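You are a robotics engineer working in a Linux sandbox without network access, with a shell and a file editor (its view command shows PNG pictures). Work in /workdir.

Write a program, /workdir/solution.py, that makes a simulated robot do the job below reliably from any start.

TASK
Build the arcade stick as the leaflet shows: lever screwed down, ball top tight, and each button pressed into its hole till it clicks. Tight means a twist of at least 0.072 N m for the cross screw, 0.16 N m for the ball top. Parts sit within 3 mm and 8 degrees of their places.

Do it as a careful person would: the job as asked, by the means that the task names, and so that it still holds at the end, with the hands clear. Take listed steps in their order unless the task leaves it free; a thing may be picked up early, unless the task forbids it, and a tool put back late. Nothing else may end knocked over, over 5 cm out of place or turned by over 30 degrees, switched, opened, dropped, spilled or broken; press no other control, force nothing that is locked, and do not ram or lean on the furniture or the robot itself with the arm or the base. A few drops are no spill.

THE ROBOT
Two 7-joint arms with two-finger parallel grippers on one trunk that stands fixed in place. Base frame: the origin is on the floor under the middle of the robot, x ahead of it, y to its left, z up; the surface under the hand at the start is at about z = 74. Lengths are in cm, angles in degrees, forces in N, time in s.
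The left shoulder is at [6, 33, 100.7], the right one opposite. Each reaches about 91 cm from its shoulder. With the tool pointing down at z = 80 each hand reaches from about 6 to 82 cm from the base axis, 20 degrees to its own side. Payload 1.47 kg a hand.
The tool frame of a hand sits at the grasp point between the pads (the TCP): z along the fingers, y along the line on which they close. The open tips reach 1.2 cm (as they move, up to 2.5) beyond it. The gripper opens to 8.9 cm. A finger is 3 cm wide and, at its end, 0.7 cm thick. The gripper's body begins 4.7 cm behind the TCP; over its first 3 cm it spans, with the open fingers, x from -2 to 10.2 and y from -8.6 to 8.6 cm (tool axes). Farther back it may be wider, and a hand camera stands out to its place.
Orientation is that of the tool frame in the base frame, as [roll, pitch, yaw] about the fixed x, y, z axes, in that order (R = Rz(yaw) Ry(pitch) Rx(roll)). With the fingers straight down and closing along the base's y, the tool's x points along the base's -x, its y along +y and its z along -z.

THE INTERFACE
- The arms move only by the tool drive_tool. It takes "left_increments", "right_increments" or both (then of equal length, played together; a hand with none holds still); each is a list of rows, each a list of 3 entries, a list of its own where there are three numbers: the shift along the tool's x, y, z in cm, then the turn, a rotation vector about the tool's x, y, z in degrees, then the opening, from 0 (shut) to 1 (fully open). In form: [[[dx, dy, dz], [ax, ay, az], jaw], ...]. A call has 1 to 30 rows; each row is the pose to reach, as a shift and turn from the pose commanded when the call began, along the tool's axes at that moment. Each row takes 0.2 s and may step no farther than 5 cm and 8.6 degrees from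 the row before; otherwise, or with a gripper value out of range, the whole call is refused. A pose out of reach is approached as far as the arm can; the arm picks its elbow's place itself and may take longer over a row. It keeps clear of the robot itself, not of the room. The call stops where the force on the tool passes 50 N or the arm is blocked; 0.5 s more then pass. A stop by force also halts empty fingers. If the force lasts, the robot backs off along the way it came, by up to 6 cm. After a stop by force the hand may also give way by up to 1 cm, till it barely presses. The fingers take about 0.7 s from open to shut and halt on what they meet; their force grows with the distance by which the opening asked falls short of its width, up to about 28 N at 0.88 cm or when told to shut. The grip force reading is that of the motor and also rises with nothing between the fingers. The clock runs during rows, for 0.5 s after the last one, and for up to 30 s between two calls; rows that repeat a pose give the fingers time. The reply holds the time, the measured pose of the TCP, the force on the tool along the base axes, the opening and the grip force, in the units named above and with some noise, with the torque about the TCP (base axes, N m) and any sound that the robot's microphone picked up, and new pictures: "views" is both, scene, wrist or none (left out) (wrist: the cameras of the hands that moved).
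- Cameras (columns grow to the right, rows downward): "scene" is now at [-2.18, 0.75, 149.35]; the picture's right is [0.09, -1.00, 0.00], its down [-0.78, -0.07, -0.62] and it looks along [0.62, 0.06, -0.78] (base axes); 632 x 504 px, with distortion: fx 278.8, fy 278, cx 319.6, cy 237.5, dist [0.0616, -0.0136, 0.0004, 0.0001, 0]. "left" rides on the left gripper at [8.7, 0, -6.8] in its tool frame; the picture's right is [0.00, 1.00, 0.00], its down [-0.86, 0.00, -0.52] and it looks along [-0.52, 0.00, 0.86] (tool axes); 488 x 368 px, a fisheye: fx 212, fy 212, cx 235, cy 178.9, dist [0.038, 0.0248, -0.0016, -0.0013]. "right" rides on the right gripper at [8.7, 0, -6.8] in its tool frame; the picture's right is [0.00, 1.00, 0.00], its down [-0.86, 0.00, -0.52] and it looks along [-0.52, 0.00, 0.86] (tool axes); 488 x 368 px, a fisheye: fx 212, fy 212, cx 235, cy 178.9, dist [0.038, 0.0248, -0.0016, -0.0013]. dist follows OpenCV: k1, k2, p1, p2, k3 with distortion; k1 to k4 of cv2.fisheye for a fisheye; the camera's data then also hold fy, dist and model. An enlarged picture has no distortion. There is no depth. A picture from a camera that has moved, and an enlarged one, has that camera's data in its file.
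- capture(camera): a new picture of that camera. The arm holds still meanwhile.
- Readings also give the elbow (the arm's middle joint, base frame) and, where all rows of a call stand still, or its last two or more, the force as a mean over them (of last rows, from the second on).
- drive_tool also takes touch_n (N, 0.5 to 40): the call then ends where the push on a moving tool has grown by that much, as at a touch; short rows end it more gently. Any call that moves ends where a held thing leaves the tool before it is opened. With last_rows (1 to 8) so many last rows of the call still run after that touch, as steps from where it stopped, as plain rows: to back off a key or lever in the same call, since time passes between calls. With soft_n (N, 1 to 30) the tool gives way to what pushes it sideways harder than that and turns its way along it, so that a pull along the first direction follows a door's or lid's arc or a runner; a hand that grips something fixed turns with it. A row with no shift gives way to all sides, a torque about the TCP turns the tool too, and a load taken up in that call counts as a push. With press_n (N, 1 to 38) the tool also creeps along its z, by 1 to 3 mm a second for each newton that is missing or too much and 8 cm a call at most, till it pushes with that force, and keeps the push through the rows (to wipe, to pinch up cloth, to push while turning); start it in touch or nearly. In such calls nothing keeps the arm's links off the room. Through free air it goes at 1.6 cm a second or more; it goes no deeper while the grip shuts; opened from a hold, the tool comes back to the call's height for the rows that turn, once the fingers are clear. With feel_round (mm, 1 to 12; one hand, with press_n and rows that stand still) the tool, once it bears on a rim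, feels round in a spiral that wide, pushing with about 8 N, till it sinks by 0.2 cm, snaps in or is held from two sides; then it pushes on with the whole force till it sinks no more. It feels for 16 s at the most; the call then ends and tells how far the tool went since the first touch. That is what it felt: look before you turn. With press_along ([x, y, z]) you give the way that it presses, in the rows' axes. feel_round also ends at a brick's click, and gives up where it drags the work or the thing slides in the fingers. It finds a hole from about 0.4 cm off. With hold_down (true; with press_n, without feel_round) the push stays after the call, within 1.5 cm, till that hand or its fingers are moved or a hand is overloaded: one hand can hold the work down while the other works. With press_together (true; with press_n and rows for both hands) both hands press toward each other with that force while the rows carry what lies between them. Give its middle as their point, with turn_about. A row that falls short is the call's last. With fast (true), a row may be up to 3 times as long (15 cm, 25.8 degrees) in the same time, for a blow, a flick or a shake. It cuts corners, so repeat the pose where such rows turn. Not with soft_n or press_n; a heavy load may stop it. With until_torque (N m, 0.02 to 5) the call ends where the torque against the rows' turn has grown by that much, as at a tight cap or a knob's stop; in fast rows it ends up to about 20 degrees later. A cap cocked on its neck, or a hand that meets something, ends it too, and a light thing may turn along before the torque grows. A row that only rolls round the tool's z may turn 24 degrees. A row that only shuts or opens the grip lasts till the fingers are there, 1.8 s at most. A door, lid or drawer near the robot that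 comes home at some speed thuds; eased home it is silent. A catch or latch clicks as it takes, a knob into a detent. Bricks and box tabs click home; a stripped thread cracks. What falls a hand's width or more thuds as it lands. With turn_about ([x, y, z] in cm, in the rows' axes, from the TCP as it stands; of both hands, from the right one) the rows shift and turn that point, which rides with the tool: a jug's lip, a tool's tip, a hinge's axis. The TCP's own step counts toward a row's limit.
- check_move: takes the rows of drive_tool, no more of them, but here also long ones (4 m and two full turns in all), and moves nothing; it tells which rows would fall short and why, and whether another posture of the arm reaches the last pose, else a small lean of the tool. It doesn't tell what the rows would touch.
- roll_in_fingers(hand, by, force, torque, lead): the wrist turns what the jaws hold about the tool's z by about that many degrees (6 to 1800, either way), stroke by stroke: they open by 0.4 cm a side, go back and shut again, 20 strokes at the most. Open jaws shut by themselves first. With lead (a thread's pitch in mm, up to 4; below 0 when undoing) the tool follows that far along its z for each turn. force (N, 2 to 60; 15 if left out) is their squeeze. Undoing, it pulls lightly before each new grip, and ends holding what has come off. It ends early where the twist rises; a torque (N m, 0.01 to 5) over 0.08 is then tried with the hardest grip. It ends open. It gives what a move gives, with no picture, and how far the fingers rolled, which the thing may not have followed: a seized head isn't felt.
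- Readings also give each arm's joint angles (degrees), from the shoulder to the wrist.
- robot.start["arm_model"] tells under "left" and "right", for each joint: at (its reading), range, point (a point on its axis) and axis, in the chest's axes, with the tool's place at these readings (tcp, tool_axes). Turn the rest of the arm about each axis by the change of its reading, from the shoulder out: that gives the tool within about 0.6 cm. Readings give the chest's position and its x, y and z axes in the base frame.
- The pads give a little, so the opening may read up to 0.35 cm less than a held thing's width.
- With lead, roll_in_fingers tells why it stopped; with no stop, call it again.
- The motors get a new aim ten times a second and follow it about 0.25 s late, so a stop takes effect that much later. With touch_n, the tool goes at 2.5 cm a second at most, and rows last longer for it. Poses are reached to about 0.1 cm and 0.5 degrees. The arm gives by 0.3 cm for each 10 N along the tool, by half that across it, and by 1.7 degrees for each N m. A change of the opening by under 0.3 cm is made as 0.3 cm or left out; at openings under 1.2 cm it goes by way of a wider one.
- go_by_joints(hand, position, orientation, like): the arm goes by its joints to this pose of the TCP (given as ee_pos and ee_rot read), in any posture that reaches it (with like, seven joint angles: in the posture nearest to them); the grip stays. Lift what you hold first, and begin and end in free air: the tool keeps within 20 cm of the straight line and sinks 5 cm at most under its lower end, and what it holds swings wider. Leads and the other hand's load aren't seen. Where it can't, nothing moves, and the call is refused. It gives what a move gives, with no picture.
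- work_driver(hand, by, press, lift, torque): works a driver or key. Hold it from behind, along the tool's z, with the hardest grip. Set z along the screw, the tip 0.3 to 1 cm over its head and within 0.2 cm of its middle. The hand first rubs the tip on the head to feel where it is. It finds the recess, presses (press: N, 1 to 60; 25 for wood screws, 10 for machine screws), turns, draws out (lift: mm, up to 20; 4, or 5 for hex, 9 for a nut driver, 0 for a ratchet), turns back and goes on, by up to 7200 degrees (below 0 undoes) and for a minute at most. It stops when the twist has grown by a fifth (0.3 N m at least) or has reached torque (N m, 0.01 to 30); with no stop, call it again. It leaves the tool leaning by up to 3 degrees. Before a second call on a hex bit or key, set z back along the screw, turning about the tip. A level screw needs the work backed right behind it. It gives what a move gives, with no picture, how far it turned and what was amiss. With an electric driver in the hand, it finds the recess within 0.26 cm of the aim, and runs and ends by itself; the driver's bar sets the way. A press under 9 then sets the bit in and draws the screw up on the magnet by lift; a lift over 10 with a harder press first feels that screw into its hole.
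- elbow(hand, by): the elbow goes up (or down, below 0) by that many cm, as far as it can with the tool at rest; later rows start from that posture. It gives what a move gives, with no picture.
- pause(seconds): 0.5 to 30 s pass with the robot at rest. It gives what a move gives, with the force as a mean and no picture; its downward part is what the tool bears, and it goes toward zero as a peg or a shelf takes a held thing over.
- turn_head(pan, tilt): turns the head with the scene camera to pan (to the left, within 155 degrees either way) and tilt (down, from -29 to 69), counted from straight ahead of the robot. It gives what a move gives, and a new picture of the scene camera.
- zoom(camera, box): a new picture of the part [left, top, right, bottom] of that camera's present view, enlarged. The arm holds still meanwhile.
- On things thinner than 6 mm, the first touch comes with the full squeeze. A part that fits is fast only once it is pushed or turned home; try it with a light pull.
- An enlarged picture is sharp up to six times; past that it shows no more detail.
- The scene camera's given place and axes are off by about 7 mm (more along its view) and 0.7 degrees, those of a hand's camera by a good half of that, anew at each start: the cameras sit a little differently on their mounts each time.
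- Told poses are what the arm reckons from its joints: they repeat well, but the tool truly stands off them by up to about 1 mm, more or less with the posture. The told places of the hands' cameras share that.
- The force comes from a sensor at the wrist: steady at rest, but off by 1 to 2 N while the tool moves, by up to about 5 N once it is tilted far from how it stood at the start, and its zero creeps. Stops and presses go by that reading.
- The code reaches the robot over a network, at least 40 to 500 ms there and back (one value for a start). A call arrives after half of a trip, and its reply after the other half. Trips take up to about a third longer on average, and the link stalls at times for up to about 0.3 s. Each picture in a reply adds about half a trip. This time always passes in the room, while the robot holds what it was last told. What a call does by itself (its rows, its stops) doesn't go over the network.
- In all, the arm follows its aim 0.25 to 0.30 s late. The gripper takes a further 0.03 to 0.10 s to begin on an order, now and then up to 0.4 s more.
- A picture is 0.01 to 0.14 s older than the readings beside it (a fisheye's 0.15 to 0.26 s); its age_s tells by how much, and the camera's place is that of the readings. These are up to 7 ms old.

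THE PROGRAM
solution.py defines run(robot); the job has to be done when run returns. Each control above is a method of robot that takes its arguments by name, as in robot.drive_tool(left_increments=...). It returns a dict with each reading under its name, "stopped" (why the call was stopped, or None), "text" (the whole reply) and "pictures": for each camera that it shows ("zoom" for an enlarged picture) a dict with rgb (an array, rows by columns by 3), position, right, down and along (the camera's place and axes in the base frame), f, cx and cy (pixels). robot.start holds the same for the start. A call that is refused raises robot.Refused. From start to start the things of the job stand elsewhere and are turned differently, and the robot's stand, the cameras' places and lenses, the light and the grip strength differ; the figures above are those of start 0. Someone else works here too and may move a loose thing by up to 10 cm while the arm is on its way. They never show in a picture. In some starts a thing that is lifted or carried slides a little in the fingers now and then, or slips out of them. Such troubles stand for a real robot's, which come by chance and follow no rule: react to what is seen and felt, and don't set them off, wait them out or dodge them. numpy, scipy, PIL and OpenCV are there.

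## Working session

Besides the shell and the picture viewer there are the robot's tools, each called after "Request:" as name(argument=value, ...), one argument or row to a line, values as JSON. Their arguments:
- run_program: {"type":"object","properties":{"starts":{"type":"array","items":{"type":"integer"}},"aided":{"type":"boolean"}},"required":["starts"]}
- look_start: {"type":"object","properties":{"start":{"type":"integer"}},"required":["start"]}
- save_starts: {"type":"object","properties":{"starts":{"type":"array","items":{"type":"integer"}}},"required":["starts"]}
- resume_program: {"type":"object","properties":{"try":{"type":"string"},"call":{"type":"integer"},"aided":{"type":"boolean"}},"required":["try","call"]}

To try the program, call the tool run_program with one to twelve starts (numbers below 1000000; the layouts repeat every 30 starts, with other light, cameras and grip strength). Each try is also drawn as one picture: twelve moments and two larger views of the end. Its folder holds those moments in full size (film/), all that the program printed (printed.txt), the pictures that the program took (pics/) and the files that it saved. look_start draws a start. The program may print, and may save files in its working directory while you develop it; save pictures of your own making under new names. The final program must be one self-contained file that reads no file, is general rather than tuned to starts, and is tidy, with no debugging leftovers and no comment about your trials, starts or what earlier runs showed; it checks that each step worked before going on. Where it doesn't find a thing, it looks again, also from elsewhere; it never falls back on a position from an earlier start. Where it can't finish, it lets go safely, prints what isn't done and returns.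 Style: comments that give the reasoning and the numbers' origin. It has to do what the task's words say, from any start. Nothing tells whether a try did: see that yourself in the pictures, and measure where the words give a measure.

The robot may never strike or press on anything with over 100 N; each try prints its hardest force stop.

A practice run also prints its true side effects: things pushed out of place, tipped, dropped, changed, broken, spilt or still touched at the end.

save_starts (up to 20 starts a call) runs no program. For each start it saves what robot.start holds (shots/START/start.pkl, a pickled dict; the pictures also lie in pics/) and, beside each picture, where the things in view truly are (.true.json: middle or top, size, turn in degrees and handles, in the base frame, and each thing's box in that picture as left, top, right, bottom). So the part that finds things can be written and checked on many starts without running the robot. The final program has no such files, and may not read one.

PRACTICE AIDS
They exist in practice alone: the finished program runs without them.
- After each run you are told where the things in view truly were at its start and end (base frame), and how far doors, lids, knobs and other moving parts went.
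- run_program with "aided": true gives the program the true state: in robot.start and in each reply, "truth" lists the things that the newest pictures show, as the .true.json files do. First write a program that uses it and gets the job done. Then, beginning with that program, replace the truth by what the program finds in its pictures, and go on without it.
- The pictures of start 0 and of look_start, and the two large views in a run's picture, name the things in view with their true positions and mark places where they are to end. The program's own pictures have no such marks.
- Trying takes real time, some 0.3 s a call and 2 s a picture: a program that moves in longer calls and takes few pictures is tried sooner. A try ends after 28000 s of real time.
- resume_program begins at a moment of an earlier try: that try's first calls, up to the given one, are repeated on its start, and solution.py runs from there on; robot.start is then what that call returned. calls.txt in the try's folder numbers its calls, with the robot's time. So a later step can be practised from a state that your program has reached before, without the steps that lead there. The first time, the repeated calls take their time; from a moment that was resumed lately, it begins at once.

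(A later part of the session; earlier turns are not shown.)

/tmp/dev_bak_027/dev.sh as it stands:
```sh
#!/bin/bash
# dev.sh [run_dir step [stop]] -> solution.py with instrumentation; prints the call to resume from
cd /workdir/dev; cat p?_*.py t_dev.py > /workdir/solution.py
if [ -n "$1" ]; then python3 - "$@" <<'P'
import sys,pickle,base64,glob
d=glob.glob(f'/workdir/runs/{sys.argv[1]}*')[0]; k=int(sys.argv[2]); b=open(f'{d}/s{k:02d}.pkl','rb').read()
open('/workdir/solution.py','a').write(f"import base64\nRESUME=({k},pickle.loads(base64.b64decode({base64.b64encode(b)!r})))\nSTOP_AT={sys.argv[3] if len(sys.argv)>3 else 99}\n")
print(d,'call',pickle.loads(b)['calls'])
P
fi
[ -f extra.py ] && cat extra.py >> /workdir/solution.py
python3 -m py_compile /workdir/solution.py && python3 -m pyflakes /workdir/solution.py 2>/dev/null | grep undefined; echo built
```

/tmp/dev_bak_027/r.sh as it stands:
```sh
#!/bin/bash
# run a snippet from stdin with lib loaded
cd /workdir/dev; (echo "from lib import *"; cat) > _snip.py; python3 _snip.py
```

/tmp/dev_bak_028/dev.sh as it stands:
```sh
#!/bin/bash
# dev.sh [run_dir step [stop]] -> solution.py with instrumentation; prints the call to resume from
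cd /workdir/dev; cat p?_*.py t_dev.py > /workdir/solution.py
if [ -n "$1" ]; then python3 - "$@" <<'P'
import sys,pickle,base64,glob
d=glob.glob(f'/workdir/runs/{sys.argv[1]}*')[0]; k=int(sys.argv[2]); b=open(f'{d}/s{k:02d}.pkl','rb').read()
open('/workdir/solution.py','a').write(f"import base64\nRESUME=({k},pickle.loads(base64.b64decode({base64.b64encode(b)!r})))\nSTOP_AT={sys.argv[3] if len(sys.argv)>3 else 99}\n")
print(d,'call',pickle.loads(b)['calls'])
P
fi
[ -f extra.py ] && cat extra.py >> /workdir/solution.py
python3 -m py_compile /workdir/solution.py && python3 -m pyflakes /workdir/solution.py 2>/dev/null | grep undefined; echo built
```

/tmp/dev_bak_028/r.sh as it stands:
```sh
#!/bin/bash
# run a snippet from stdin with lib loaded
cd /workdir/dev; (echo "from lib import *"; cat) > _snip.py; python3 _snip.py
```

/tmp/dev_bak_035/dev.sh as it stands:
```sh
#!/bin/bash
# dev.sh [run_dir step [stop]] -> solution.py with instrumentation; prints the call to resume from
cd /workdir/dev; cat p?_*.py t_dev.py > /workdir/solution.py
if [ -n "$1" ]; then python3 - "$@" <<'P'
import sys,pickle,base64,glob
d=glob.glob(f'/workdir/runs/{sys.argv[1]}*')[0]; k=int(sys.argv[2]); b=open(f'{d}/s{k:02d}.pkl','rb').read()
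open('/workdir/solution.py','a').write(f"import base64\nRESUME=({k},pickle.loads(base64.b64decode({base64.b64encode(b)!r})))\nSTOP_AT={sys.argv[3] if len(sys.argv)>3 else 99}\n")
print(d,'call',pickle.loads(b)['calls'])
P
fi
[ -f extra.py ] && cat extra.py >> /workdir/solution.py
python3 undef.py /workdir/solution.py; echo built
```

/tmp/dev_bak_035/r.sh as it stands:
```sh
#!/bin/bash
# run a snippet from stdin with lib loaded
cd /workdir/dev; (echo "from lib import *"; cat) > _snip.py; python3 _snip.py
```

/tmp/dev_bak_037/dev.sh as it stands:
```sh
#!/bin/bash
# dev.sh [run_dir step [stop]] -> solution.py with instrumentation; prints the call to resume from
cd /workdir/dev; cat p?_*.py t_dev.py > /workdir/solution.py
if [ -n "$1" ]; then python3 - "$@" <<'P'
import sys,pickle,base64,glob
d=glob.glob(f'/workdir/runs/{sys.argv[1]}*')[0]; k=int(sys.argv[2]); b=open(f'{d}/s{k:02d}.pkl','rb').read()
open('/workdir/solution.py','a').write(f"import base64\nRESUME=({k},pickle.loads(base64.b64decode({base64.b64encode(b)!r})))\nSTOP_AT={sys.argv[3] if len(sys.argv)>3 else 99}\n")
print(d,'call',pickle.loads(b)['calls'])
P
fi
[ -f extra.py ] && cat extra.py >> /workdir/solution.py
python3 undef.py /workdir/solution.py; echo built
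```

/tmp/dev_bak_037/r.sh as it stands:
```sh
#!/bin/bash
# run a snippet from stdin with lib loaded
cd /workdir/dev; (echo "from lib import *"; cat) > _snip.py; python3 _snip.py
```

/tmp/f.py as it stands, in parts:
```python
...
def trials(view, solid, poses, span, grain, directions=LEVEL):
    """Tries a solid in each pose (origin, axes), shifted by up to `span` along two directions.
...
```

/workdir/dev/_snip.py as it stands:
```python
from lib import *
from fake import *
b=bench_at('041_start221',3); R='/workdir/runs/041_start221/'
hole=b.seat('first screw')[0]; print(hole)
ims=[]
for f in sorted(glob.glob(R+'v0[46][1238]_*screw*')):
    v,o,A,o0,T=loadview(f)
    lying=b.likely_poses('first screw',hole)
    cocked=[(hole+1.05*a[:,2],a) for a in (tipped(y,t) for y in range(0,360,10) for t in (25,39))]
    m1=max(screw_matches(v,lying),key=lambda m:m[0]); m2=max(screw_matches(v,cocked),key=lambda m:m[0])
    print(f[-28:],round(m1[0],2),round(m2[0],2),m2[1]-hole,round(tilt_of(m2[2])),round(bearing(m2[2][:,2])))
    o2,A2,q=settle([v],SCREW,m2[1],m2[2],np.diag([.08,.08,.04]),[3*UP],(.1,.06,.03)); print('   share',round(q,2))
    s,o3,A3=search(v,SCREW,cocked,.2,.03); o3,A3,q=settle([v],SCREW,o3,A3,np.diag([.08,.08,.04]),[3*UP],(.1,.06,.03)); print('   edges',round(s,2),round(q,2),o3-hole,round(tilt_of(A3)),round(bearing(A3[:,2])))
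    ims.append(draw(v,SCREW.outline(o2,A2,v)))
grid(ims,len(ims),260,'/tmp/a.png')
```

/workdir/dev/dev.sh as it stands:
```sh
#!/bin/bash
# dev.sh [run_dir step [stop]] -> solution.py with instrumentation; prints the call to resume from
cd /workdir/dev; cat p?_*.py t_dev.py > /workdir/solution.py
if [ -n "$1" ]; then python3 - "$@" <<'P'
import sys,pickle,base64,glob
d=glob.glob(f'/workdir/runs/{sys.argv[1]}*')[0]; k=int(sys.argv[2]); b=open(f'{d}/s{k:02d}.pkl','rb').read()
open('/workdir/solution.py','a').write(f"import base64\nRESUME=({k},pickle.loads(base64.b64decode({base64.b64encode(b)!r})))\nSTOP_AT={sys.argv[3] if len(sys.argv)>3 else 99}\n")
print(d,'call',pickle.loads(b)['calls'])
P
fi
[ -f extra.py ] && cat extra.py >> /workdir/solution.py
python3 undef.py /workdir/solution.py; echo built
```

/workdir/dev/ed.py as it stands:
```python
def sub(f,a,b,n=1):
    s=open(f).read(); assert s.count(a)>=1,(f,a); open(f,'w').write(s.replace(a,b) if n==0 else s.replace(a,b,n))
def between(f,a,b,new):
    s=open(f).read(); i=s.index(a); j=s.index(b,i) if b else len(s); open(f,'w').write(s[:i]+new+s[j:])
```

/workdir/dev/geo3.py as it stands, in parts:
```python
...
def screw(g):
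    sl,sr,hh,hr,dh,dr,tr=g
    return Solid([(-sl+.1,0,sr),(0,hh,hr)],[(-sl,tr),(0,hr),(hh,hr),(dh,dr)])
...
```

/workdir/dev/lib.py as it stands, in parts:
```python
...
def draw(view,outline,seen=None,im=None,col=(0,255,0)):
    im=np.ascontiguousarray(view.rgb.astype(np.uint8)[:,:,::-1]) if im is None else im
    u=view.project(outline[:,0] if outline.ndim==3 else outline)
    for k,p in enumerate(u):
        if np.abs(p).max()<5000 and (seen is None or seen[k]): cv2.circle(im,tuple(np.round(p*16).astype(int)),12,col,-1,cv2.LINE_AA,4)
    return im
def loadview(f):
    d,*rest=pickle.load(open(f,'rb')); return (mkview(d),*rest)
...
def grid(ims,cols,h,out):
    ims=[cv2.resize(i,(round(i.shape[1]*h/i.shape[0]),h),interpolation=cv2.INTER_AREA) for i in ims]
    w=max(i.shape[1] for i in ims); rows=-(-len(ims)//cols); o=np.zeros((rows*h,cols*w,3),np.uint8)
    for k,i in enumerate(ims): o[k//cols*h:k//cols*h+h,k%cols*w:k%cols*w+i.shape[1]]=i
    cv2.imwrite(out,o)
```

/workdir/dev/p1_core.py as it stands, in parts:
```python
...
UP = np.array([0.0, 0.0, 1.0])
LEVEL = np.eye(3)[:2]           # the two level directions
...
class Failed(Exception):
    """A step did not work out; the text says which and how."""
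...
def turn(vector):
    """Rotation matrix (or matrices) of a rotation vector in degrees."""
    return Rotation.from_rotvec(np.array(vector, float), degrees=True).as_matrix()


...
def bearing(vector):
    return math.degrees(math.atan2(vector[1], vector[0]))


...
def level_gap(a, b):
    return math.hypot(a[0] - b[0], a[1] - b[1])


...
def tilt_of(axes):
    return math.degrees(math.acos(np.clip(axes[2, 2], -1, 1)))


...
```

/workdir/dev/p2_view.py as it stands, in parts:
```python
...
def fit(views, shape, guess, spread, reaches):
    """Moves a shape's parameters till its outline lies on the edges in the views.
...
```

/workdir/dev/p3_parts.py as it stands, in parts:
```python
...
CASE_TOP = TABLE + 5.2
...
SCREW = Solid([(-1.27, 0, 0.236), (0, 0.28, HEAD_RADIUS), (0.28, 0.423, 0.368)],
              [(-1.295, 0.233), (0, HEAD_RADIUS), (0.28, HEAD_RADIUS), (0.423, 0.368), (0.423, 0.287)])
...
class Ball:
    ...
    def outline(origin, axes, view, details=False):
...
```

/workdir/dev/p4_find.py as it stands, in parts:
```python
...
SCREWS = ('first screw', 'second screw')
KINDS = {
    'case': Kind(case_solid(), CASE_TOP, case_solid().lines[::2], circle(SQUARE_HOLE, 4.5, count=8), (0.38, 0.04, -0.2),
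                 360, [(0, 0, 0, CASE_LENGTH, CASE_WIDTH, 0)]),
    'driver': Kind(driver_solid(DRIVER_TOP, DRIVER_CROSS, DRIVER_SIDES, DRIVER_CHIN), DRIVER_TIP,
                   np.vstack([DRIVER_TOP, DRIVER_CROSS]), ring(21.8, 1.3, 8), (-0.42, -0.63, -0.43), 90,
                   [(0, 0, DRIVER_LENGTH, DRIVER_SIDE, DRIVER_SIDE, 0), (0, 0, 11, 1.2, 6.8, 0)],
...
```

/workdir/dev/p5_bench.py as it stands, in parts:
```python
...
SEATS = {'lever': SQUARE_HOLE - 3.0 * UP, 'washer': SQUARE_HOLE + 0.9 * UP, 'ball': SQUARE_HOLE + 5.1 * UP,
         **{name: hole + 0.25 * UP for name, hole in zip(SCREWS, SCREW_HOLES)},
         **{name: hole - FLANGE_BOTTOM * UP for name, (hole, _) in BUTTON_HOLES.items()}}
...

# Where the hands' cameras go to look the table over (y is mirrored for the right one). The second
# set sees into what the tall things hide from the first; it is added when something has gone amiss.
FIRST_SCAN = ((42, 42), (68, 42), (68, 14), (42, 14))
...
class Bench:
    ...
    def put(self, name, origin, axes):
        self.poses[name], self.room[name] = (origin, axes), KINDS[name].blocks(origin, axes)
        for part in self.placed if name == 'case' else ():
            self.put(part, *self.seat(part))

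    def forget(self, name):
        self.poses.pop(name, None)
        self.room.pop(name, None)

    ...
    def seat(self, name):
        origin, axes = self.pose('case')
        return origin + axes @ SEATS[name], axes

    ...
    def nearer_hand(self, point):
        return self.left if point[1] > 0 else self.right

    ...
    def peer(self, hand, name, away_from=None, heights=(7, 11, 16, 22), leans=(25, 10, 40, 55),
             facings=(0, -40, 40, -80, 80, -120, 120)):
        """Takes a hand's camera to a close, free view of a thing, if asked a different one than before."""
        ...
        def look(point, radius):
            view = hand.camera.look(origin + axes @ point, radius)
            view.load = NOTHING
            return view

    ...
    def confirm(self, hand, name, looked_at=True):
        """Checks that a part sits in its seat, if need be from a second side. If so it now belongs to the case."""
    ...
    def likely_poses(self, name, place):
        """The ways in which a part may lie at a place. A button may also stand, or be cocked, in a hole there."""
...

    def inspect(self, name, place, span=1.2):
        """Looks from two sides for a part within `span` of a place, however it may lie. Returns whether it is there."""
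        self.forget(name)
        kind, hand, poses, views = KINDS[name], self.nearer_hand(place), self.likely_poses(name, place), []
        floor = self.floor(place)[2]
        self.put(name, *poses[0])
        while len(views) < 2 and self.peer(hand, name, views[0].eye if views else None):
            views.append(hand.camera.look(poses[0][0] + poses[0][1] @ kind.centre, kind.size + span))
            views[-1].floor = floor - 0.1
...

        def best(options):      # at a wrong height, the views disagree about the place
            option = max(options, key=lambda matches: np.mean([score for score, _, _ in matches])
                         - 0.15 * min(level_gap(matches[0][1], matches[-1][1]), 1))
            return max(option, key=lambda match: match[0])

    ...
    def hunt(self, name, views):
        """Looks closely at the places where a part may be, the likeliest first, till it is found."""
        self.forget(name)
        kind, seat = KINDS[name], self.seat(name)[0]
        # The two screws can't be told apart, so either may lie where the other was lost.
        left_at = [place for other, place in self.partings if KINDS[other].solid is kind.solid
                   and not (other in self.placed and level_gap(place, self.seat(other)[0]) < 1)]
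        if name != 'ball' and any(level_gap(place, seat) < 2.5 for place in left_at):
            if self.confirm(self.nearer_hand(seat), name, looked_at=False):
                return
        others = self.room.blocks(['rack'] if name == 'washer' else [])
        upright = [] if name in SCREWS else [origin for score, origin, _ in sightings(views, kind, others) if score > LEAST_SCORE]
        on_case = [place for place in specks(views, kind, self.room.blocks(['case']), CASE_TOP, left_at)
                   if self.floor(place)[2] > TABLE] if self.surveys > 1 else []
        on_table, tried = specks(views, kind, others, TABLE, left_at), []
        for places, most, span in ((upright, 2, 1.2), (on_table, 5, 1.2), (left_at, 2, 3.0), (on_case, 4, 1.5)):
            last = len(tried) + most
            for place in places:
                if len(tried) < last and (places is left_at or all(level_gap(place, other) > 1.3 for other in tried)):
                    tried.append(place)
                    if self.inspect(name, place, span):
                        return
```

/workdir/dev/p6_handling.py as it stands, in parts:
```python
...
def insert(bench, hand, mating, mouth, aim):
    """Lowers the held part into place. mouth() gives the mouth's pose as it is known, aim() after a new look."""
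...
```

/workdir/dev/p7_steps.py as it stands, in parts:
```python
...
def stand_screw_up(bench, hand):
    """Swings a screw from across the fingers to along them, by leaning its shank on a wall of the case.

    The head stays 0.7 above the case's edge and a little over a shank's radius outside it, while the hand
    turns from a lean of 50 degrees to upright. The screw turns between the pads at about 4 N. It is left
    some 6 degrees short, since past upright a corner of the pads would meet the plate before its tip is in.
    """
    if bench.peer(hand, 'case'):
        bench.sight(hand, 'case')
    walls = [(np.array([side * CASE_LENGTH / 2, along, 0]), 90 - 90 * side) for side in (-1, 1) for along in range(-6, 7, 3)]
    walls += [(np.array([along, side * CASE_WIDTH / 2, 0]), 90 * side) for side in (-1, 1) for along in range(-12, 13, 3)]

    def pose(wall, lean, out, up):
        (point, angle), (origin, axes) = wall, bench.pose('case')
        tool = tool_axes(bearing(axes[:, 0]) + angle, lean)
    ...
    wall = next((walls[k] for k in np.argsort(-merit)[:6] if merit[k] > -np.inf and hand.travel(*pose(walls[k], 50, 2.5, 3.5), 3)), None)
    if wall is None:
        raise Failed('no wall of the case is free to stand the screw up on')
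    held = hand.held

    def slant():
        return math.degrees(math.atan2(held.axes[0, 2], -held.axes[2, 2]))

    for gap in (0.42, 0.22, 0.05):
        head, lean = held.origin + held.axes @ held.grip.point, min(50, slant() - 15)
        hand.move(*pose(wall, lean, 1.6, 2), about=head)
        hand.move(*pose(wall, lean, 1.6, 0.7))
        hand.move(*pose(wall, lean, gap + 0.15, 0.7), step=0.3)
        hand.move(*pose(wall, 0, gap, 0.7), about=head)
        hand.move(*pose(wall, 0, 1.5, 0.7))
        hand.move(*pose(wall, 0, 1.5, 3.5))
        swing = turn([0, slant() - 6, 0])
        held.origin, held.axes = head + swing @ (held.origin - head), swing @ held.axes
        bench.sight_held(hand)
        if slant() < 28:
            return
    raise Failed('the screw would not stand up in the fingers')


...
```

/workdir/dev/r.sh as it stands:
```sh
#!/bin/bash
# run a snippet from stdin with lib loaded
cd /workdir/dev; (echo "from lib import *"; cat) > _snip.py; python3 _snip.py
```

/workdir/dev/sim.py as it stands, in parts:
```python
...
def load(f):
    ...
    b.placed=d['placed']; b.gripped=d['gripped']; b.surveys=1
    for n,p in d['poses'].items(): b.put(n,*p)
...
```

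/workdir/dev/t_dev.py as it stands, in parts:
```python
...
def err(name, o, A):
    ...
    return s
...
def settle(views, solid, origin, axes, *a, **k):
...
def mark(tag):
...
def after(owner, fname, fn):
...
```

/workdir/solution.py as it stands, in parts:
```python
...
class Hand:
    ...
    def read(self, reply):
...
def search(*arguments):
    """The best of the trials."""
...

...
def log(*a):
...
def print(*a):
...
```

```bash
cd /workdir && grep -n "for gap in" runs/040_*/solution.py runs/039_*/solution.py runs/038_*/solution.py 2>/dev/null| awk -F: '{print $3 $4}' | sort | uniq -c; cat > /tmp/st.py <<'P'
import sys,glob,re,math
for run in sys.argv[1:]:
    for d in sorted(glob.glob(f'/workdir/runs/{run}_*')):
        L=open(d+'/log.txt').read().split('\n'); out=[]; cur=None
        for l in L:
            if ' grip ' in l and 'screw' in l: cur=[l.split('lean ')[1].split()[0]+'|']; out.append(cur)
            m=re.search(r'held \w+ screw .* z \[ *([-\d.]+) +([-\d.]+) +([-\d.]+) *\].*tilt ([\d.]+)/(\d+)',l)
            if m and cur is not None: cur.append(f"{math.degrees(math.atan2(float(m[1]),-float(m[3]))):.0f}({m[5]})")
            if 'seat' in l and 'screw' in l and cur is not None: cur.append('OK' if 'True' in l else 'NO')
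        print(d[-12:],' ; '.join(' '.join(c[:9]) for c in out))
P
python3 /tmp/st.py 038 039 040 041; sed -n '/^def stand_screw_up/,/^def set_screw_in/p' /tmp/bak_c9/p7_steps.py | tail -22
```

```text
     24     for gap in (0.25, 0.12, 0)
038_start144 0| -12(12) NO ; 0| -7(7) -7(1) -7(1) -7(0) -7(1) OK
038_start145 0| -6(6) -6(1) OK ; 30| ; 0| -1(1) -1(1) -1(1) NO NO NO ; 0| ; 0| -1(0) -1(1) OK
038_start146 0| -1(1) -1(0) OK
038_start147 0| -2(2) -2(1) OK ; 0| 3(3) 3(1) OK
038_start148 45| ; 0| -7(6) -6(2) OK ; 15| ; 15| ; 15| ; 15| ; 0| -1(0) -1(0) OK
038_start149 0| ; 0| -0(0) -1(0) -1(0) -1(0) -1(0) -1(1) OK ; 15| ; 0| -0(1) -1(1) OK
038_start153 0| 1(2) 1(1) OK ; 0| -1(1) -1(1) OK
038_start154 0|
038_start158 0| ; 0| -3(3) -2(1) OK ; 0| -1(1) -1(1) OK
038_start165 0| ; 0| ; 0| -1(1) -1(1) OK ; 15|
038_start169 0| -1(1) -1(1) OK ; 0| -1(1) -1(1) OK
038_start173 15| ; 0| -14(14) -14(1) OK ; 0| ; 0| -5(5) -5(0) OK
    held = hand.held

    def slant():
        return math.degrees(math.atan2(held.axes[0, 2], -held.axes[2, 2]))

    for gap in (0.25, 0.12, 0):
        head, lean = held.origin + held.axes @ held.grip.point, min(50, slant() - 15)
        hand.move(*pose(wall, lean, 1.6, 2), about=head)
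        hand.move(*pose(wall, lean, 1.6, 0.7))
        hand.move(*pose(wall, lean, gap + 0.15, 0.7), step=0.3)
        hand.move(*pose(wall, 0, gap, 0.7), about=head)
        hand.move(*pose(wall, 0, 1.5, 0.7))
        hand.move(*pose(wall, 0, 1.5, 3.5))
        swing = turn([0, slant() - 10, 0])
        held.origin, held.axes = head + swing @ (held.origin - head), swing @ held.axes
        bench.sight_held(hand)
        if slant() < 28:
            return
    raise Failed('the screw would not stand up in the fingers')


def set_screw_in(bench, name):Traceback (most recent call last):
  File "/tmp/st.py", line 4, in <module>
    L=open(d+'/log.txt').read().split('\n'); out=[]; cur=None
      ~~~~^^^^^^^^^^^^^^
FileNotFoundError: [Errno 2] No such file or directory: '/workdir/runs/039_start173/log.txt'
```

```bash
cd /workdir && python3 /tmp/st.py 040 041; ls runs | tail -30
```

```text
040_start183 0| -1(1) 0(0) OK ; 0| 1(1) 1(1) OK
040_start184 0| ; 0| -1(1) -1(1) OK ; 30| ; 0| -1(1) -1(1) OK
040_start190 0| -1(1) -1(1) OK ; 15| ; 0| -1(1) -1(1) OK
040_start195 0| ; 15| ; 0| -1(1) -1(1) OK ; 0| -7(16) -16(8) OK
040_start197 0| ; 0| 3(4) 3(1) OK ; 15| ; 0| 2(3) 2(1) OK
040_start199 0| -1(1) -1(1) OK ; 0| -2(1) -1(1) OK
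040_start201 0| ; 0| 1(0) -1(2) 0(1) 0(1) 0(1) OK ; 0| -1(1) -1(1) OK
040_start203 15| ; 0| -5(4) -5(2) OK ; 0| ; 0| -2(0) -1(1) -1(0) -1(1) -1(1) OK
040_start204 0| -10(24) -24(15) ; 0| -1(1) 0(1) OK ; 0| -12(11) -12(1) OK
040_start205 0| -9(9) -9(1) OK ; 30| ; 0| -11(11) -11(1) -11(0) OK
040_start206 0| -4(4) -4(1) OK ; 30| ; 0| -1(1) -1(1) OK
040_start208 45| ; 0| -2(1) -1(2) -1(1) -1(1) OK ; 15| ; 15| ; 15| ; 15| ; 25| ; 15| ; 15| ; 15| ; 15| ; 45| ; 15| ; 15| ; 15| ; 15| ; 60| ; 0| -1(0) -1(1) OK
041_start210 15| ; 0| 27(28) 42(1) 32(14) OK ; 0| ; 0| 29(41) 19(20) 41(1) 35(21) 19(16) OK
041_start211 0| -1(1) -1(1) OK ; 0| -1(1) -2(0) OK
041_start212 0| 25(25) 25(1) OK ; 0| ; 0| -2(2) -2(0) OK
041_start215 0| ; 0| -3(3) -2(1) OK ; 0| -1(1) -1(1) OK
041_start216 30| ; 0| 23(24) 23(1) OK ; 30| ; 0| 19(20) 19(1) OK
041_start217 15| ; 0| 10(11) 10(0) OK ; 30| ; 0| 15(15) 15(1) OK
041_start218 0| ; 0| 6(6) 6(1) 6(0) OK ; 0| 1(1) 1(1) 1(0) OK
041_start219 0| 7(8) 7(1) OK ; 0| -1(1) -1(1) OK
041_start221 0| ; 0| 21(22) 31(1) 31(9) 15(9) NO NO NO ; 0| 12(12) 16(1) 18(4) 19(5) 12(6) 13(1) 13(1) 17(1) ; 0| 3(3) 3(0) 4(1) 5(1) 2(2) 2(0) 1(0) 1(1)
041_start222 30| ; 0| 15(15) 16(1) OK ; 30| ; 0| 27(27) 27(1) OK
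041_start223 0| ; 0| ; 15| ; 0| 9(9) 8(1) OK ; 30| ; 0| 6(6) 6(1) OK
041_start224 0| -1(2) -1(1) OK ; 15| ; 0| -1(1) -1(1) OK
038_start154
038_start158
038_start165
038_start169
038_start173
039_start173
040_start183
040_start184
040_start190
040_start195
040_start197
040_start199
040_start201
040_start203
040_start204
040_start205
040_start206
040_start208
041_start210
041_start211
041_start212
041_start215
041_start216
041_start217
041_start218
041_start219
041_start221
041_start222
041_start223
041_start224
```

```bash
cd /workdir && grep -H " seat .* screw False" runs/0[34]*/log.txt | cut -c1-150 | head -40; cat dev/p2_view.py | sed -n '150,325p'
```

```text
runs/038_start144/log.txt:[319 517s]  seat first screw False h -0.18 #21 q 0.33 err [-1.43 -3.35 -0.72] tilt 0.0/80
runs/038_start145/log.txt:[280 418s]  seat second screw False h 0.05 #28 q 0.26 err [ 0.17  0.48 -0.69] tilt 0.0/73
runs/038_start145/log.txt:[286 424s]  seat second screw False h 0.22 #30 q 0.21 err [ 0.26  0.48 -0.51] tilt 0.0/73
runs/038_start145/log.txt:[400 581s]  seat second screw False h -0.13 #35 q 0.29 err [ 0.19  0.44 -0.91] tilt 0.0/73
runs/041_start221/log.txt:[429 643s]  seat first screw False h -0.15 #41 q 0.39 err [ 0.45 -0.03 -1.08] tilt 0.0/39
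runs/041_start221/log.txt:[435 648s]  seat first screw False h -0.14 #43 q 0.24 err [ 0.51  0.02 -1.04] tilt 0.0/39
runs/041_start221/log.txt:[545 792s]  seat first screw False h -0.19 #48 q 0.42 err [ 0.46 -0.14 -1.04] tilt 0.0/39
runs/041_start221/log.txt:[913 1220s]  seat first screw False h -0.06 #105 q 0.28 err [ 0.25  0.04 -0.51] tilt 0.0/23
runs/041_start221/log.txt:[1087 1475s]  seat first screw False h -0.11 #134 q 0.34 err [ 0.17  0.1  -0.58] tilt 0.0/23


def fit(views, shape, guess, spread, reaches):
    """Moves a shape's parameters till its outline lies on the edges in the views.

    shape(parameters, view) gives the outline; with details=True also which of its points can be seen
    and how the picture changes across them. `spread` is how far each parameter may lie from the
    guess, `reaches` how far (in cm) edges are sought in each round. Returns the parameters and the
    share of the visible outline that lies within a pixel and a half of an edge.
    """
    guess, spread = np.array(guess, float), np.array(spread, float)
    now = guess.copy()
    for reach in (*reaches, None):
        targets, visible = [], 0
        for view in views:
            outline, seen, rising = shape(now, view, details=True)
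            seen = seen & view.shows(view.project(outline[:, 0]), 5)
            pixels = 2 if reach is None else max(2.5, reach * view.scale(outline[:, 0].mean(0)))
            found, normals, strength = find_edges(view, outline, pixels, rising)
            keep = seen & (strength > EDGE_FLOOR)
            visible += seen.sum()
            targets.append((view, keep, found[keep], normals[keep], np.minimum(1, strength[keep] / 4),
                            np.full(keep.sum(), max(0.7, pixels / 4))))

        def misses(parameters):
            return np.concatenate([((view.project(shape(parameters, view)[keep, 0]) - found) * normals).sum(1)
                                   for view, keep, found, normals, _, _ in targets])

        if reach is None:
            return now, float((np.abs(misses(now)) < 1.5).sum() / max(visible, 1))
        trust, usual = (np.concatenate([target[k] for target in targets]) for k in (4, 5))
        miss = misses(now)
        slopes = np.array([(misses(now + step) - miss) / 1e-3 for step in np.diag(spread * 1e-3)]).T
        change = np.zeros(len(now))
        for _ in range(6):
            # Neighbouring points share their errors, so four of them count as one.
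            weight = trust / usual ** 2 / (1 + ((miss + slopes @ change) / usual) ** 2) / 4
            change = -np.linalg.solve((slopes.T * weight) @ slopes + np.eye(len(now)),
                                      (slopes.T * weight) @ miss + (now - guess) / spread)
        now = now + change * spread


def meets_box(starts, rays, low, high):
    """Which rays, from their starts on, pass through an axis-aligned box."""
    ends = (np.array([low, high], float)[:, None] - starts) / np.where(np.abs(rays) < 1e-9, 1e-9, rays)
    return np.maximum(ends.min(0).max(1), 0) < ends.max(0).min(1)


def meets_cylinder(starts, rays, bottom, top, radius):
    """Which rays, from their starts on, pass through a cylinder about z."""
    ends = (np.array([[bottom], [top]]) - starts[:, 2]) / np.where(np.abs(rays[:, 2]) < 1e-9, 1e-9, rays[:, 2])
    speed = (rays[:, :2] ** 2).sum(1) + 1e-12
    nearest = -(starts[:, :2] * rays[:, :2]).sum(1) / speed
    inside = nearest ** 2 - ((starts[:, :2] ** 2).sum(1) - radius ** 2) / speed
    half = np.sqrt(np.maximum(inside, 0))
    return (inside > 0) & (np.maximum(np.maximum(ends.min(0), nearest - half), 0) < np.minimum(ends.max(0), nearest + half))


def behind_hand(view, points):
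    """Which points the camera's own fingers and gripper hide, or what they hold."""
    if not view.tool:
        return np.zeros(len(points), bool)
    position, axes, width = view.tool
    starts, rays = (points - position) @ axes, (view.eye - points) @ axes
    pad, tip = width / 2, tip_reach(width)
    hidden = meets_box(starts, rays, (-2.3, -5.3, -20), (2.3, 5.3, -4.5))
    for side in ([1, 1, 1], [1, -1, 1]):
        for low, high in (((-1.6, pad - 0.03, tip - 4.6), (1.6, pad + 0.8, tip + 0.1)),           # pad
                          ((-0.9, pad, tip - 5.5), (0.9, pad + 1.35, tip - 0.75)),                # rib
                          ((-1.8, pad - 0.25, tip - 10), (1.8, pad + 4.5, tip - 4.4))):           # knuckles
            hidden |= meets_box(starts * side, rays * side, low, high)
    for *centre, radius in view.load:
        hidden |= np.linalg.norm(np.cross(centre - starts, unit(rays)), axis=1) < 0.85 * radius
    return hidden


class Solid:
    """A part made of cylinders about its z (bottom, top, radius) and boxes (low, high corner).

    Its outline consists of the cylinders' sides, any `lines`, sharp `rims` (height, radius) and `rounds`:
    rims (height, radius) that are rounded off by a third number, which is below 0 for a lower edge.
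    """

    def __init__(self, cylinders=(), rims=(), boxes=(), lines=np.zeros((0, 2, 3)), rising=0, rounds=()):
        self.cylinders, self.boxes, self.rising, self.rounds = cylinders, boxes, rising, rounds
        self.lines = np.vstack([lines] + [circle(z * UP, r, count=int(np.clip(30 * r, 20, 40))) for z, r in rims])

    def outline(self, origin, axes, view, details=False):
        eye = (view.eye - origin) @ axes
        lines, blunt = [self.lines], [np.zeros(len(self.lines), bool)]
        for z, radius, corner in self.rounds:
            # A round edge shows only where the line of sight grazes it.
            rim = circle((z - corner) * UP, radius - abs(corner), count=40)
            out, sight = np.cross(rim[:, 1], UP), eye - rim[:, 0]
            slope = np.arctan(-(out * sight).sum(1) / sight[:, 2])[:, None]
            rim[:, 0] += abs(corner) * (np.cos(slope) * out + np.sin(slope) * UP)
            lines.append(rim)
            blunt.append(slope[:, 0] * np.sign(corner) < -0.1)
        for bottom, top, radius in self.cylinders:
            aside = math.degrees(math.acos(min(1, radius / (math.hypot(eye[0], eye[1]) + 1e-9))))
            for side in (-aside, aside):
                foot = radius * heading(bearing(eye) + side)
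                lines.append(segment(foot + bottom * UP, foot + top * UP, int(np.clip(5 * (top - bottom) / radius, 2, 12))))
                blunt.append(np.zeros(len(lines[-1]), bool))
        local = np.vstack(lines)
        outline = local @ axes.T
        outline[:, 0] += origin
        if not details:
            return outline
        starts, slack = local[:, 0], 0.015      # so that no face hides its own edges
        hidden = np.concatenate(blunt) | behind_hand(view, outline[:, 0]) | (outline[:, 0, 2] < view.floor)
        for bottom, top, radius in self.cylinders:
            hidden |= meets_cylinder(starts, eye - starts, bottom + slack, top - slack, radius - slack)
        for low, high in self.boxes:
            hidden |= meets_box(starts, eye - starts, np.add(low, slack), np.subtract(high, slack))
        return outline, ~hidden, self.rising


EDGE_WAYS = 12


def edge_maps(rgb, blur):
    """For each of twelve directions, how clearly the picture has an edge across it (0 to 1)."""
    # Logarithms make an edge count as much in the shade as in the light.
    smooth = cv2.GaussianBlur(np.log(rgb + 25), (0, 0), blur)
    dx, dy = (cv2.Sobel(smooth, cv2.CV_32F, *order, ksize=3) * (blur + 1) / 8 for order in ((1, 0), (0, 1)))
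    xx, xy, yy = (dx * dx).mean(2), (dx * dy).mean(2), (dy * dy).mean(2)
    slopes = [np.sqrt(np.maximum(c * c * xx + 2 * c * s * xy + s * s * yy, 0))
              for c, s, _ in (heading(180 * k / EDGE_WAYS).tolist() for k in range(EDGE_WAYS))]
    # The slope along the edge counts against it, so that mere clutter scores low.
    return np.array([np.maximum(slope - 1.5 * along, 0) / (slope + 0.03)
                     for slope, along in zip(slopes, np.roll(slopes, EDGE_WAYS // 2, 0))])


def trials(view, solid, poses, span, grain, directions=LEVEL):
    """Tries a solid in each pose (origin, axes), shifted by up to `span` along two directions.

    Yields (score, origin, axes) for each pose's best shift. `grain` is the shifts' step in cm.
    """
    scale = view.scale(poses[0][0])
    maps = np.pad(edge_maps(view.rgb, max(1.0, 0.8 * grain * scale)), ((0, 0), (1, 1), (1, 1)))
    steps = np.arange(-round(span / grain), round(span / grain) + 1) * grain
    shifts = np.stack(np.meshgrid(steps, steps), -1).reshape(-1, 2)
    for origin, axes in poses:
        outline, seen, _ = solid.outline(origin, axes, view, details=True)
        if seen.sum() < 12:
            yield 0.0, origin, axes
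            continue
        pixels, normals = edge_normals(view, outline[seen])
        way = np.round(np.arctan2(normals[:, 1], normals[:, 0]) * EDGE_WAYS / np.pi).astype(int) % EDGE_WAYS
        moves = np.array([(view.project(outline[seen, 0] + 0.1 * d) - pixels) / 0.1 for d in directions])
        spots = (pixels + np.tensordot(shifts, moves, 1) + 1.5).astype(np.int32)
        scores = maps[way, spots[..., 1].clip(0, maps.shape[1] - 1), spots[..., 0].clip(0, maps.shape[2] - 1)].mean(1)
        yield float(scores.max()), origin + shifts[scores.argmax()] @ directions, axes


def search(*arguments):
    """The best of the trials."""
    return max(trials(*arguments), key=lambda item: item[0])


def settle(views, solid, origin, axes, shifts, turns, reaches, pivot=np.zeros(3)):
    """Fits a solid's pose. It may move by about each of `shifts`, and turn round its point `pivot` by each of `turns`.

    Returns the origin, the axes and the share of the outline that was found.
    """
    shifts, turns = np.reshape(shifts, (-1, 3)), np.reshape(turns, (-1, 3))

    def pose(amounts):
        turned = turn(amounts[len(shifts):] @ turns) @ axes
        return origin + amounts[:len(shifts)] @ shifts + (axes - turned) @ pivot, turned

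    count = len(shifts) + len(turns)
    amounts, share = fit(views, lambda amounts, view, details=False: solid.outline(*pose(amounts), view, details),
                         np.zeros(count), np.ones(count), reaches)
    return (*pose(amounts), share)
```

```bash
cd /workdir/dev && cat > /tmp/t.py <<'P'
import time
def cocked(view, hole):
    view.floor = hole[2]
    poses = [(hole + out * axes[:, 2], axes) for tilt, out in ((23, 0.45), (31, 0.75), (39, 1.05), (55, 1.2), (73, 1.2))
             for axes in (tipped(yaw, tilt) for yaw in range(0, 360, 10))]
    s, origin, axes = search(view, SCREW, poses, 0.15, 0.03)
    origin, axes, share = settle([view], SCREW, origin, axes, 0.06 * np.eye(3), 4 * LEVEL, (0.06, 0.03))
    return s, share, origin, axes
import re
files=[]
for d,ns in (('038_start144',[21]),('038_start145',[28,30,35]),('041_start221',[41,43,48,105,134])):
    for n in ns: files.append(glob.glob(f'/workdir/runs/{d}/v{n:03d}_*')[0])
files+=sorted(glob.glob('/workdir/runs/040_start1[89]*/v*seat_*screw.pkl'))[:6]
ims=[]
for f in files:
    v,o,A,o0,T=loadview(f)
    case=T['arcade stick case']; 
    R=turn(case['yaw']*UP)
    hole=min([np.array(case['centre'])*[1,1,0]+CASE_TOP*UP+R@((SEATS[n]-[0.15,0,0])*[sx,1,1]) for n in SCREWS for sx in (1,-1)],key=lambda h:level_gap(h,o0))
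    t=time.time(); s,share,origin,axes=cocked(v,hole)
    c=origin-0.48*axes[:,2]; x=min(T['screws'],key=lambda q:np.linalg.norm(c-q['centre']))
    print(f[14:],round(level_gap(hole,o0),2),f's {s:.2f} share {share:.2f} tilt {tilt_of(axes):.0f}/{x["tilt"]} yaw {bearing(axes[:,2]):.0f}',c-x['centre'],round(time.time()-t,1))
    out,seen,_=SCREW.outline(origin,axes,v,True); ims.append(draw(v,out,seen))
grid(ims,5,300,'/tmp/o.png')
P
./r.sh < /tmp/t.py
```

```text
038_start144/v021_seat_firstscrew.pkl 0.12 s 0.31 share 0.37 tilt 57/80 yaw 171 [-2.053 -3.223  0.392] 0.2
038_start145/v028_seat_secondscrew.pkl 0.17 s 0.32 share 0.59 tilt 74/73 yaw -121 [-0.158 -0.174 -0.119] 0.2
038_start145/v030_seat_secondscrew.pkl 0.12 s 0.30 share 0.70 tilt 74/73 yaw -121 [-0.157 -0.04  -0.137] 0.2
038_start145/v035_seat_secondscrew.pkl 0.18 s 0.28 share 0.69 tilt 74/73 yaw -121 [-0.198 -0.05  -0.148] 0.2
041_start221/v041_seat_firstscrew.pkl 0.08 s 0.33 share 0.51 tilt 58/39 yaw 162 [-0.079  0.094 -0.004] 0.2
041_start221/v043_seat_firstscrew.pkl 0.11 s 0.46 share 0.80 tilt 40/39 yaw 160 [ 0.003  0.142 -0.   ] 0.2
041_start221/v048_seat_firstscrew.pkl 0.04 s 0.34 share 0.55 tilt 39/39 yaw 166 [-0.019 -0.03   0.015] 0.2
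041_start221/v105_seat_firstscrew.pkl 0.04 s 0.38 share 0.38 tilt 57/23 yaw 176 [-0.453  0.15   0.373] 0.2
041_start221/v134_seat_firstscrew.pkl 0.12 s 0.33 share 0.61 tilt 29/23 yaw -156 [ 0.102 -0.027  0.159] 0.2
040_start183/v020_seat_firstscrew.pkl 0.12 s 0.37 share 0.41 tilt 22/0 yaw 105 [-0.13  -0.136 -0.094] 0.2
040_start183/v026_seat_secondscrew.pkl 0.12 s 0.38 share 0.44 tilt 22/0 yaw 135 [ 0.046 -0.153 -0.086] 0.2
040_start184/v026_seat_firstscrew.pkl 0.17 s 0.34 share 0.27 tilt 39/0 yaw -47 [ 0.305 -0.164  0.401] 0.2
040_start184/v035_seat_secondscrew.pkl 0.08 s 0.32 share 0.34 tilt 39/0 yaw 39 [0.28  0.318 0.384] 0.2
040_start190/v017_seat_firstscrew.pkl 0.14 s 0.35 share 0.41 tilt 22/0 yaw -74 [-0.265  0.336 -0.082] 0.2
040_start190/v026_seat_secondscrew.pkl 0.13 s 0.32 share 0.46 tilt 22/0 yaw -87 [-0.206  0.266 -0.061] 0.2
```

```bash
cd /workdir/dev && python3 - <<'P'
s=open('/tmp/t.py').read()
i=s.index('    poses = ['); j=s.index('import re')
s=s[:i]+'''    fits = []
    for tilt, out in ((23, 0.45), (39, 1.05), (55, 1.2), (73, 1.35)):
        poses = [(hole + out * axes[:, 2], axes) for axes in (tipped(yaw, tilt) for yaw in range(0, 360, 10))]
        _, origin, axes = search(view, SCREW, poses, 0.15, 0.03)
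        fits.append(settle([view], SCREW, origin, axes, 0.06 * np.eye(3), 4 * LEVEL, (0.06, 0.03)))
    origin, axes, share = max(fits, key=lambda fit: fit[2])
    return 0, share, origin, axes
'''+s[j:]
s=s.replace("[:6]","[:14]")
open('/tmp/t.py','w').write(s)
P
./r.sh < /tmp/t.py
```

```text
038_start144/v021_seat_firstscrew.pkl 0.12 s 0.00 share 0.37 tilt 57/80 yaw 171 [-2.053 -3.223  0.392] 0.3
038_start145/v028_seat_secondscrew.pkl 0.17 s 0.00 share 0.58 tilt 74/73 yaw -121 [-0.14  -0.161 -0.091] 0.3
038_start145/v030_seat_secondscrew.pkl 0.12 s 0.00 share 0.68 tilt 74/73 yaw -121 [-0.125 -0.048 -0.086] 0.3
038_start145/v035_seat_secondscrew.pkl 0.18 s 0.00 share 0.70 tilt 74/73 yaw -121 [-0.16  -0.061 -0.093] 0.3
041_start221/v041_seat_firstscrew.pkl 0.08 s 0.00 share 0.64 tilt 41/39 yaw 161 [-0.019  0.075  0.028] 0.3
041_start221/v043_seat_firstscrew.pkl 0.11 s 0.00 share 0.80 tilt 40/39 yaw 160 [ 0.003  0.142 -0.   ] 0.3
041_start221/v048_seat_firstscrew.pkl 0.04 s 0.00 share 0.60 tilt 59/39 yaw 172 [-0.242  0.162  0.019] 0.3
041_start221/v105_seat_firstscrew.pkl 0.04 s 0.00 share 0.38 tilt 57/23 yaw 176 [-0.453  0.15   0.373] 0.3
041_start221/v134_seat_firstscrew.pkl 0.12 s 0.00 share 0.46 tilt 58/23 yaw 176 [-0.463  0.094  0.413] 0.3
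040_start183/v020_seat_firstscrew.pkl 0.12 s 0.00 share 0.41 tilt 22/0 yaw 105 [-0.13  -0.136 -0.094] 0.3
040_start183/v026_seat_secondscrew.pkl 0.12 s 0.00 share 0.44 tilt 22/0 yaw 135 [ 0.046 -0.153 -0.086] 0.3
040_start184/v026_seat_firstscrew.pkl 0.17 s 0.00 share 0.60 tilt 16/0 yaw -179 [ 0.178  0.133 -0.078] 0.3
040_start184/v035_seat_secondscrew.pkl 0.08 s 0.00 share 0.34 tilt 39/0 yaw 39 [0.28  0.318 0.384] 0.3
040_start190/v017_seat_firstscrew.pkl 0.14 s 0.00 share 0.41 tilt 22/0 yaw -74 [-0.265  0.336 -0.082] 0.3
040_start190/v026_seat_secondscrew.pkl 0.13 s 0.00 share 0.46 tilt 22/0 yaw -87 [-0.206  0.266 -0.061] 0.3
040_start195/v031_seat_firstscrew.pkl 0.04 s 0.00 share 0.43 tilt 24/0 yaw -80 [-0.029 -0.002 -0.068] 0.3
040_start195/v037_seat_secondscrew.pkl 0.11 s 0.00 share 0.38 tilt 76/0 yaw 160 [-0.557  0.289  0.224] 0.3
040_start197/v026_seat_firstscrew.pkl 0.08 s 0.00 share 0.54 tilt 20/0 yaw 53 [-0.331 -0.126 -0.087] 0.3
040_start197/v035_seat_secondscrew.pkl 0.13 s 0.00 share 0.44 tilt 21/0 yaw -26 [-0.351  0.096 -0.074] 0.3
040_start199/v021_seat_firstscrew.pkl 0.04 s 0.00 share 0.41 tilt 53/0 yaw 175 [-0.801 -0.124  0.359] 0.3
040_start199/v027_seat_secondscrew.pkl 0.11 s 0.00 share 0.43 tilt 23/0 yaw 122 [ 0.036 -0.153 -0.087] 0.3
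```

```bash
cd /workdir/dev && cat > /tmp/t.py <<'P'
def cocked(views, hole):
    poses = [(hole + out * axes[:, 2], axes) for tilt, out in ((23, 0.45), (31,.75), (39, 1.05), (55, 1.2), (73, 1.35))
             for axes in (tipped(yaw, tilt) for yaw in range(0, 360, 10))]
    best = max(zip(*(trials(view, SCREW, poses, 0.2, 0.03) for view in views)), key=lambda matches: sum(score for score, _, _ in matches))
    return [settle([view], SCREW, origin, axes, 0.06 * np.eye(3), 4 * LEVEL, (0.06, 0.03)) for view, (_, origin, axes) in zip(views, best)]
ims=[]
for d,ns in (('038_start144',[21]),('038_start145',[28,30]),('038_start145',[30,35]),('041_start221',[41,43]),('041_start221',[43,48]),('041_start221',[62,63]),('041_start221',[105,134])):
    L=[loadview(glob.glob(f'/workdir/runs/{d}/v{n:03d}_*')[0]) for n in ns]
    v,o,A,o0,T=L[0]
    case=T['arcade stick case']; 
    R=turn(case['yaw']*UP)
    hole=min([np.array(case['centre'])*[1,1,0]+CASE_TOP*UP+R@((SEATS[n]-[0.15,0,0])*[sx,1,1]) for n in SCREWS for sx in (1,-1)],key=lambda h:level_gap(h,o0))
    views=[l[0] for l in L]
    for v in views: v.floor=hole[2]
    for v,(origin,axes,share) in zip(views,cocked(views,hole)):
        c=origin-0.48*axes[:,2]; x=min(T['screws'],key=lambda q:np.linalg.norm(c-q['centre']))
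        print(d,ns,f'share {share:.2f} tilt {tilt_of(axes):.0f}/{x["tilt"]} yaw {bearing(axes[:,2]):.0f}',c-x['centre'])
        out,seen,_=SCREW.outline(origin,axes,v,True); ims.append(draw(v,out,seen))
grid(ims,5,300,'/tmp/o.png')
P
./r.sh < /tmp/t.py
```

```text
038_start144 [21] share 0.37 tilt 57/80 yaw 171 [-2.053 -3.223  0.392]
038_start145 [28, 30] share 0.58 tilt 74/73 yaw -121 [-0.14  -0.161 -0.091]
038_start145 [28, 30] share 0.68 tilt 74/73 yaw -121 [-0.125 -0.048 -0.086]
038_start145 [30, 35] share 0.68 tilt 74/73 yaw -121 [-0.125 -0.048 -0.086]
038_start145 [30, 35] share 0.70 tilt 74/73 yaw -121 [-0.16  -0.061 -0.093]
041_start221 [41, 43] share 0.68 tilt 40/39 yaw 161 [-0.032  0.077  0.007]
041_start221 [41, 43] share 0.73 tilt 41/39 yaw 159 [0.005 0.137 0.005]
041_start221 [43, 48] share 0.73 tilt 41/39 yaw 159 [0.005 0.137 0.005]
041_start221 [43, 48] share 0.64 tilt 39/39 yaw 162 [-0.032 -0.067 -0.   ]
041_start221 [62, 63] share 0.69 tilt 40/39 yaw 161 [-0.039 -0.061 -0.006]
041_start221 [62, 63] share 0.80 tilt 40/39 yaw 161 [0.016 0.052 0.003]
041_start221 [105, 134] share 0.40 tilt 57/23 yaw 179 [-0.473 -0.174  0.369]
041_start221 [105, 134] share 0.42 tilt 57/23 yaw 179 [-0.495 -0.195  0.388]
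```

```bash
cd /workdir/dev && python3 - <<'P'
from ed import *
f='p5_bench.py'
between(f,'    def inspect(self, name, place, span=1.2):','        def best(options):','''    def two_views(self, name, origin, axes, span):
        """Close views of a part that lies within `span` of this pose: from two sides, if those can be had."""
        kind, hand, views = KINDS[name], self.nearer_hand(origin), []
        self.put(name, origin, axes)
        while len(views) < 2 and self.peer(hand, name, views[0].eye if views else None):
            views.append(hand.camera.look(origin + axes @ kind.centre, kind.size + span))
        self.forget(name)
        return views

    def inspect_screw_hole(self, name):
        """Looks for a screw that leans in its hole with only its tip in. Returns whether it is there."""
        hole, axes = self.seat(name)
        views = self.two_views(name, hole + UP, axes, 1.0)
        if len(views) < 2:      # from one side alone, a lean toward the camera looks like one away from it
            return False
        for view in views:
            view.floor = hole[2]
        poses = [(hole + out * axes[:, 2], axes) for tilt, out in LEANING for axes in (tipped(yaw, tilt) for yaw in range(0, 360, 10))]
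        matches = max(zip(*(trials(view, SCREW, poses, 0.2, 0.03) for view in views)),
                      key=lambda matches: sum(score for score, _, _ in matches))
        fits = [settle([view], SCREW, origin, axes, 0.06 * np.eye(3), 4 * LEVEL, (0.06, 0.03))
                for view, (_, origin, axes) in zip(views, matches)]
        if min(share for _, _, share in fits) > 0.5:        # the empty hole gets about 0.4
            self.put(name, *fits[-1][:2])
        return name in self.poses

    def inspect(self, name, place, span=1.2):
        """Looks closely for a part within `span` of a place, however it may lie. Returns whether it is there."""
        self.forget(name)
        kind, poses, floor = KINDS[name], self.likely_poses(name, place), self.floor(place)[2]
        views = self.two_views(name, *poses[0], span)
        if not views:
            return False
        for view in views:
            view.floor = floor - 0.1

''')
sub(f,'''            if self.confirm(self.nearer_hand(seat), name, looked_at=False):
                return
''','''            if self.confirm(self.nearer_hand(seat), name, looked_at=False) or name in SCREWS and self.inspect_screw_hole(name):
                return
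''')
sub(f,'''
# Where the hands' cameras go''','''# A screw that has not dropped in leans in its hole: its tilts, each with how far its head then stands out.
LEANING = ((23, 0.45), (31, 0.75), (39, 1.05), (55, 1.2), (73, 1.35))

# Where the hands' cameras go''')
f='p7_steps.py'
sub(f,'''The screw turns between the pads at about 4 N. It is left
    some 6 degrees short, since past upright a corner of the pads would meet the plate before its tip is in.
''','''The screw turns between the pads at about 4 N. A millimetre
    more or less to the wall makes some 10 degrees, so it is measured, and leaned on again from closer by if need be.
''')
sub(f,'for gap in (0.42, 0.22, 0.05):','for gap in (0.28, 0.17, 0.06):')
sub(f,'swing = turn([0, slant() - 6, 0])','swing = turn([0, slant(), 0])')
sub(f,'if slant() < 28:','if slant() < 14:')
P
grep -n "nearer_hand(origin)" p5_bench.py; sed -n 1,40p /workdir/runs/041_start221/calls.txt | head -3; python3 - <<'P'
import pickle
for k in range(4):
    s=pickle.load(open(f'/workdir/runs/041_start221/s{k:02d}.pkl','rb')); print(k,s['calls'],s['placed'])
P
sed -n 425,440p /workdir/runs/041_start221/calls.txt | cut -c1-150
```

```text
221:        kind, hand, views = KINDS[name], self.nearer_hand(origin), []
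1 0.1 s check_move
2 6.7 s drive_tool
3 8.0 s go_by_joints
0 0 []
1 138 []
2 333 []
3 358 ['lever']
425 638.4 s drive_tool
426 639.8 s drive_tool
427 641.8 s drive_tool
428 642.8 s pause
429 642.9 s zoom
430 643.1 s check_move
431 645.7 s drive_tool
432 646.8 s pause
433 646.9 s zoom
434 648.0 s pause
435 648.1 s zoom
436 650.4 s drive_tool
437 650.5 s check_move
438 656.2 s drive_tool
439 656.3 s zoom
440 656.4 s zoom
```

```bash
cd /workdir/dev && cat > extra.py <<'P'
_ssi = set_screw_in
def set_screw_in(bench, name, _once=[]):
    if not _once:
        _once.append(1); bench.forget(name); bench.partings.insert(0, (name, bench.seat(name)[0] + UP))
        for h in bench.hands: h.opening = h.width
        raise Failed('test')
    return _ssi(bench, name)
SEATING_STEPS = (set_lever_in, set_screw_in, put_washer_on, set_button_in)
after(Bench, 'inspect_screw_hole', lambda r, b, n: log(' hole', n, r, mark('hole_' + n), err(n, *DEV['last'][2][:2])))
P
./dev.sh 041_start221 3 7; rm extra.py
```

```text
/workdir/runs/041_start221 call 358
built
```

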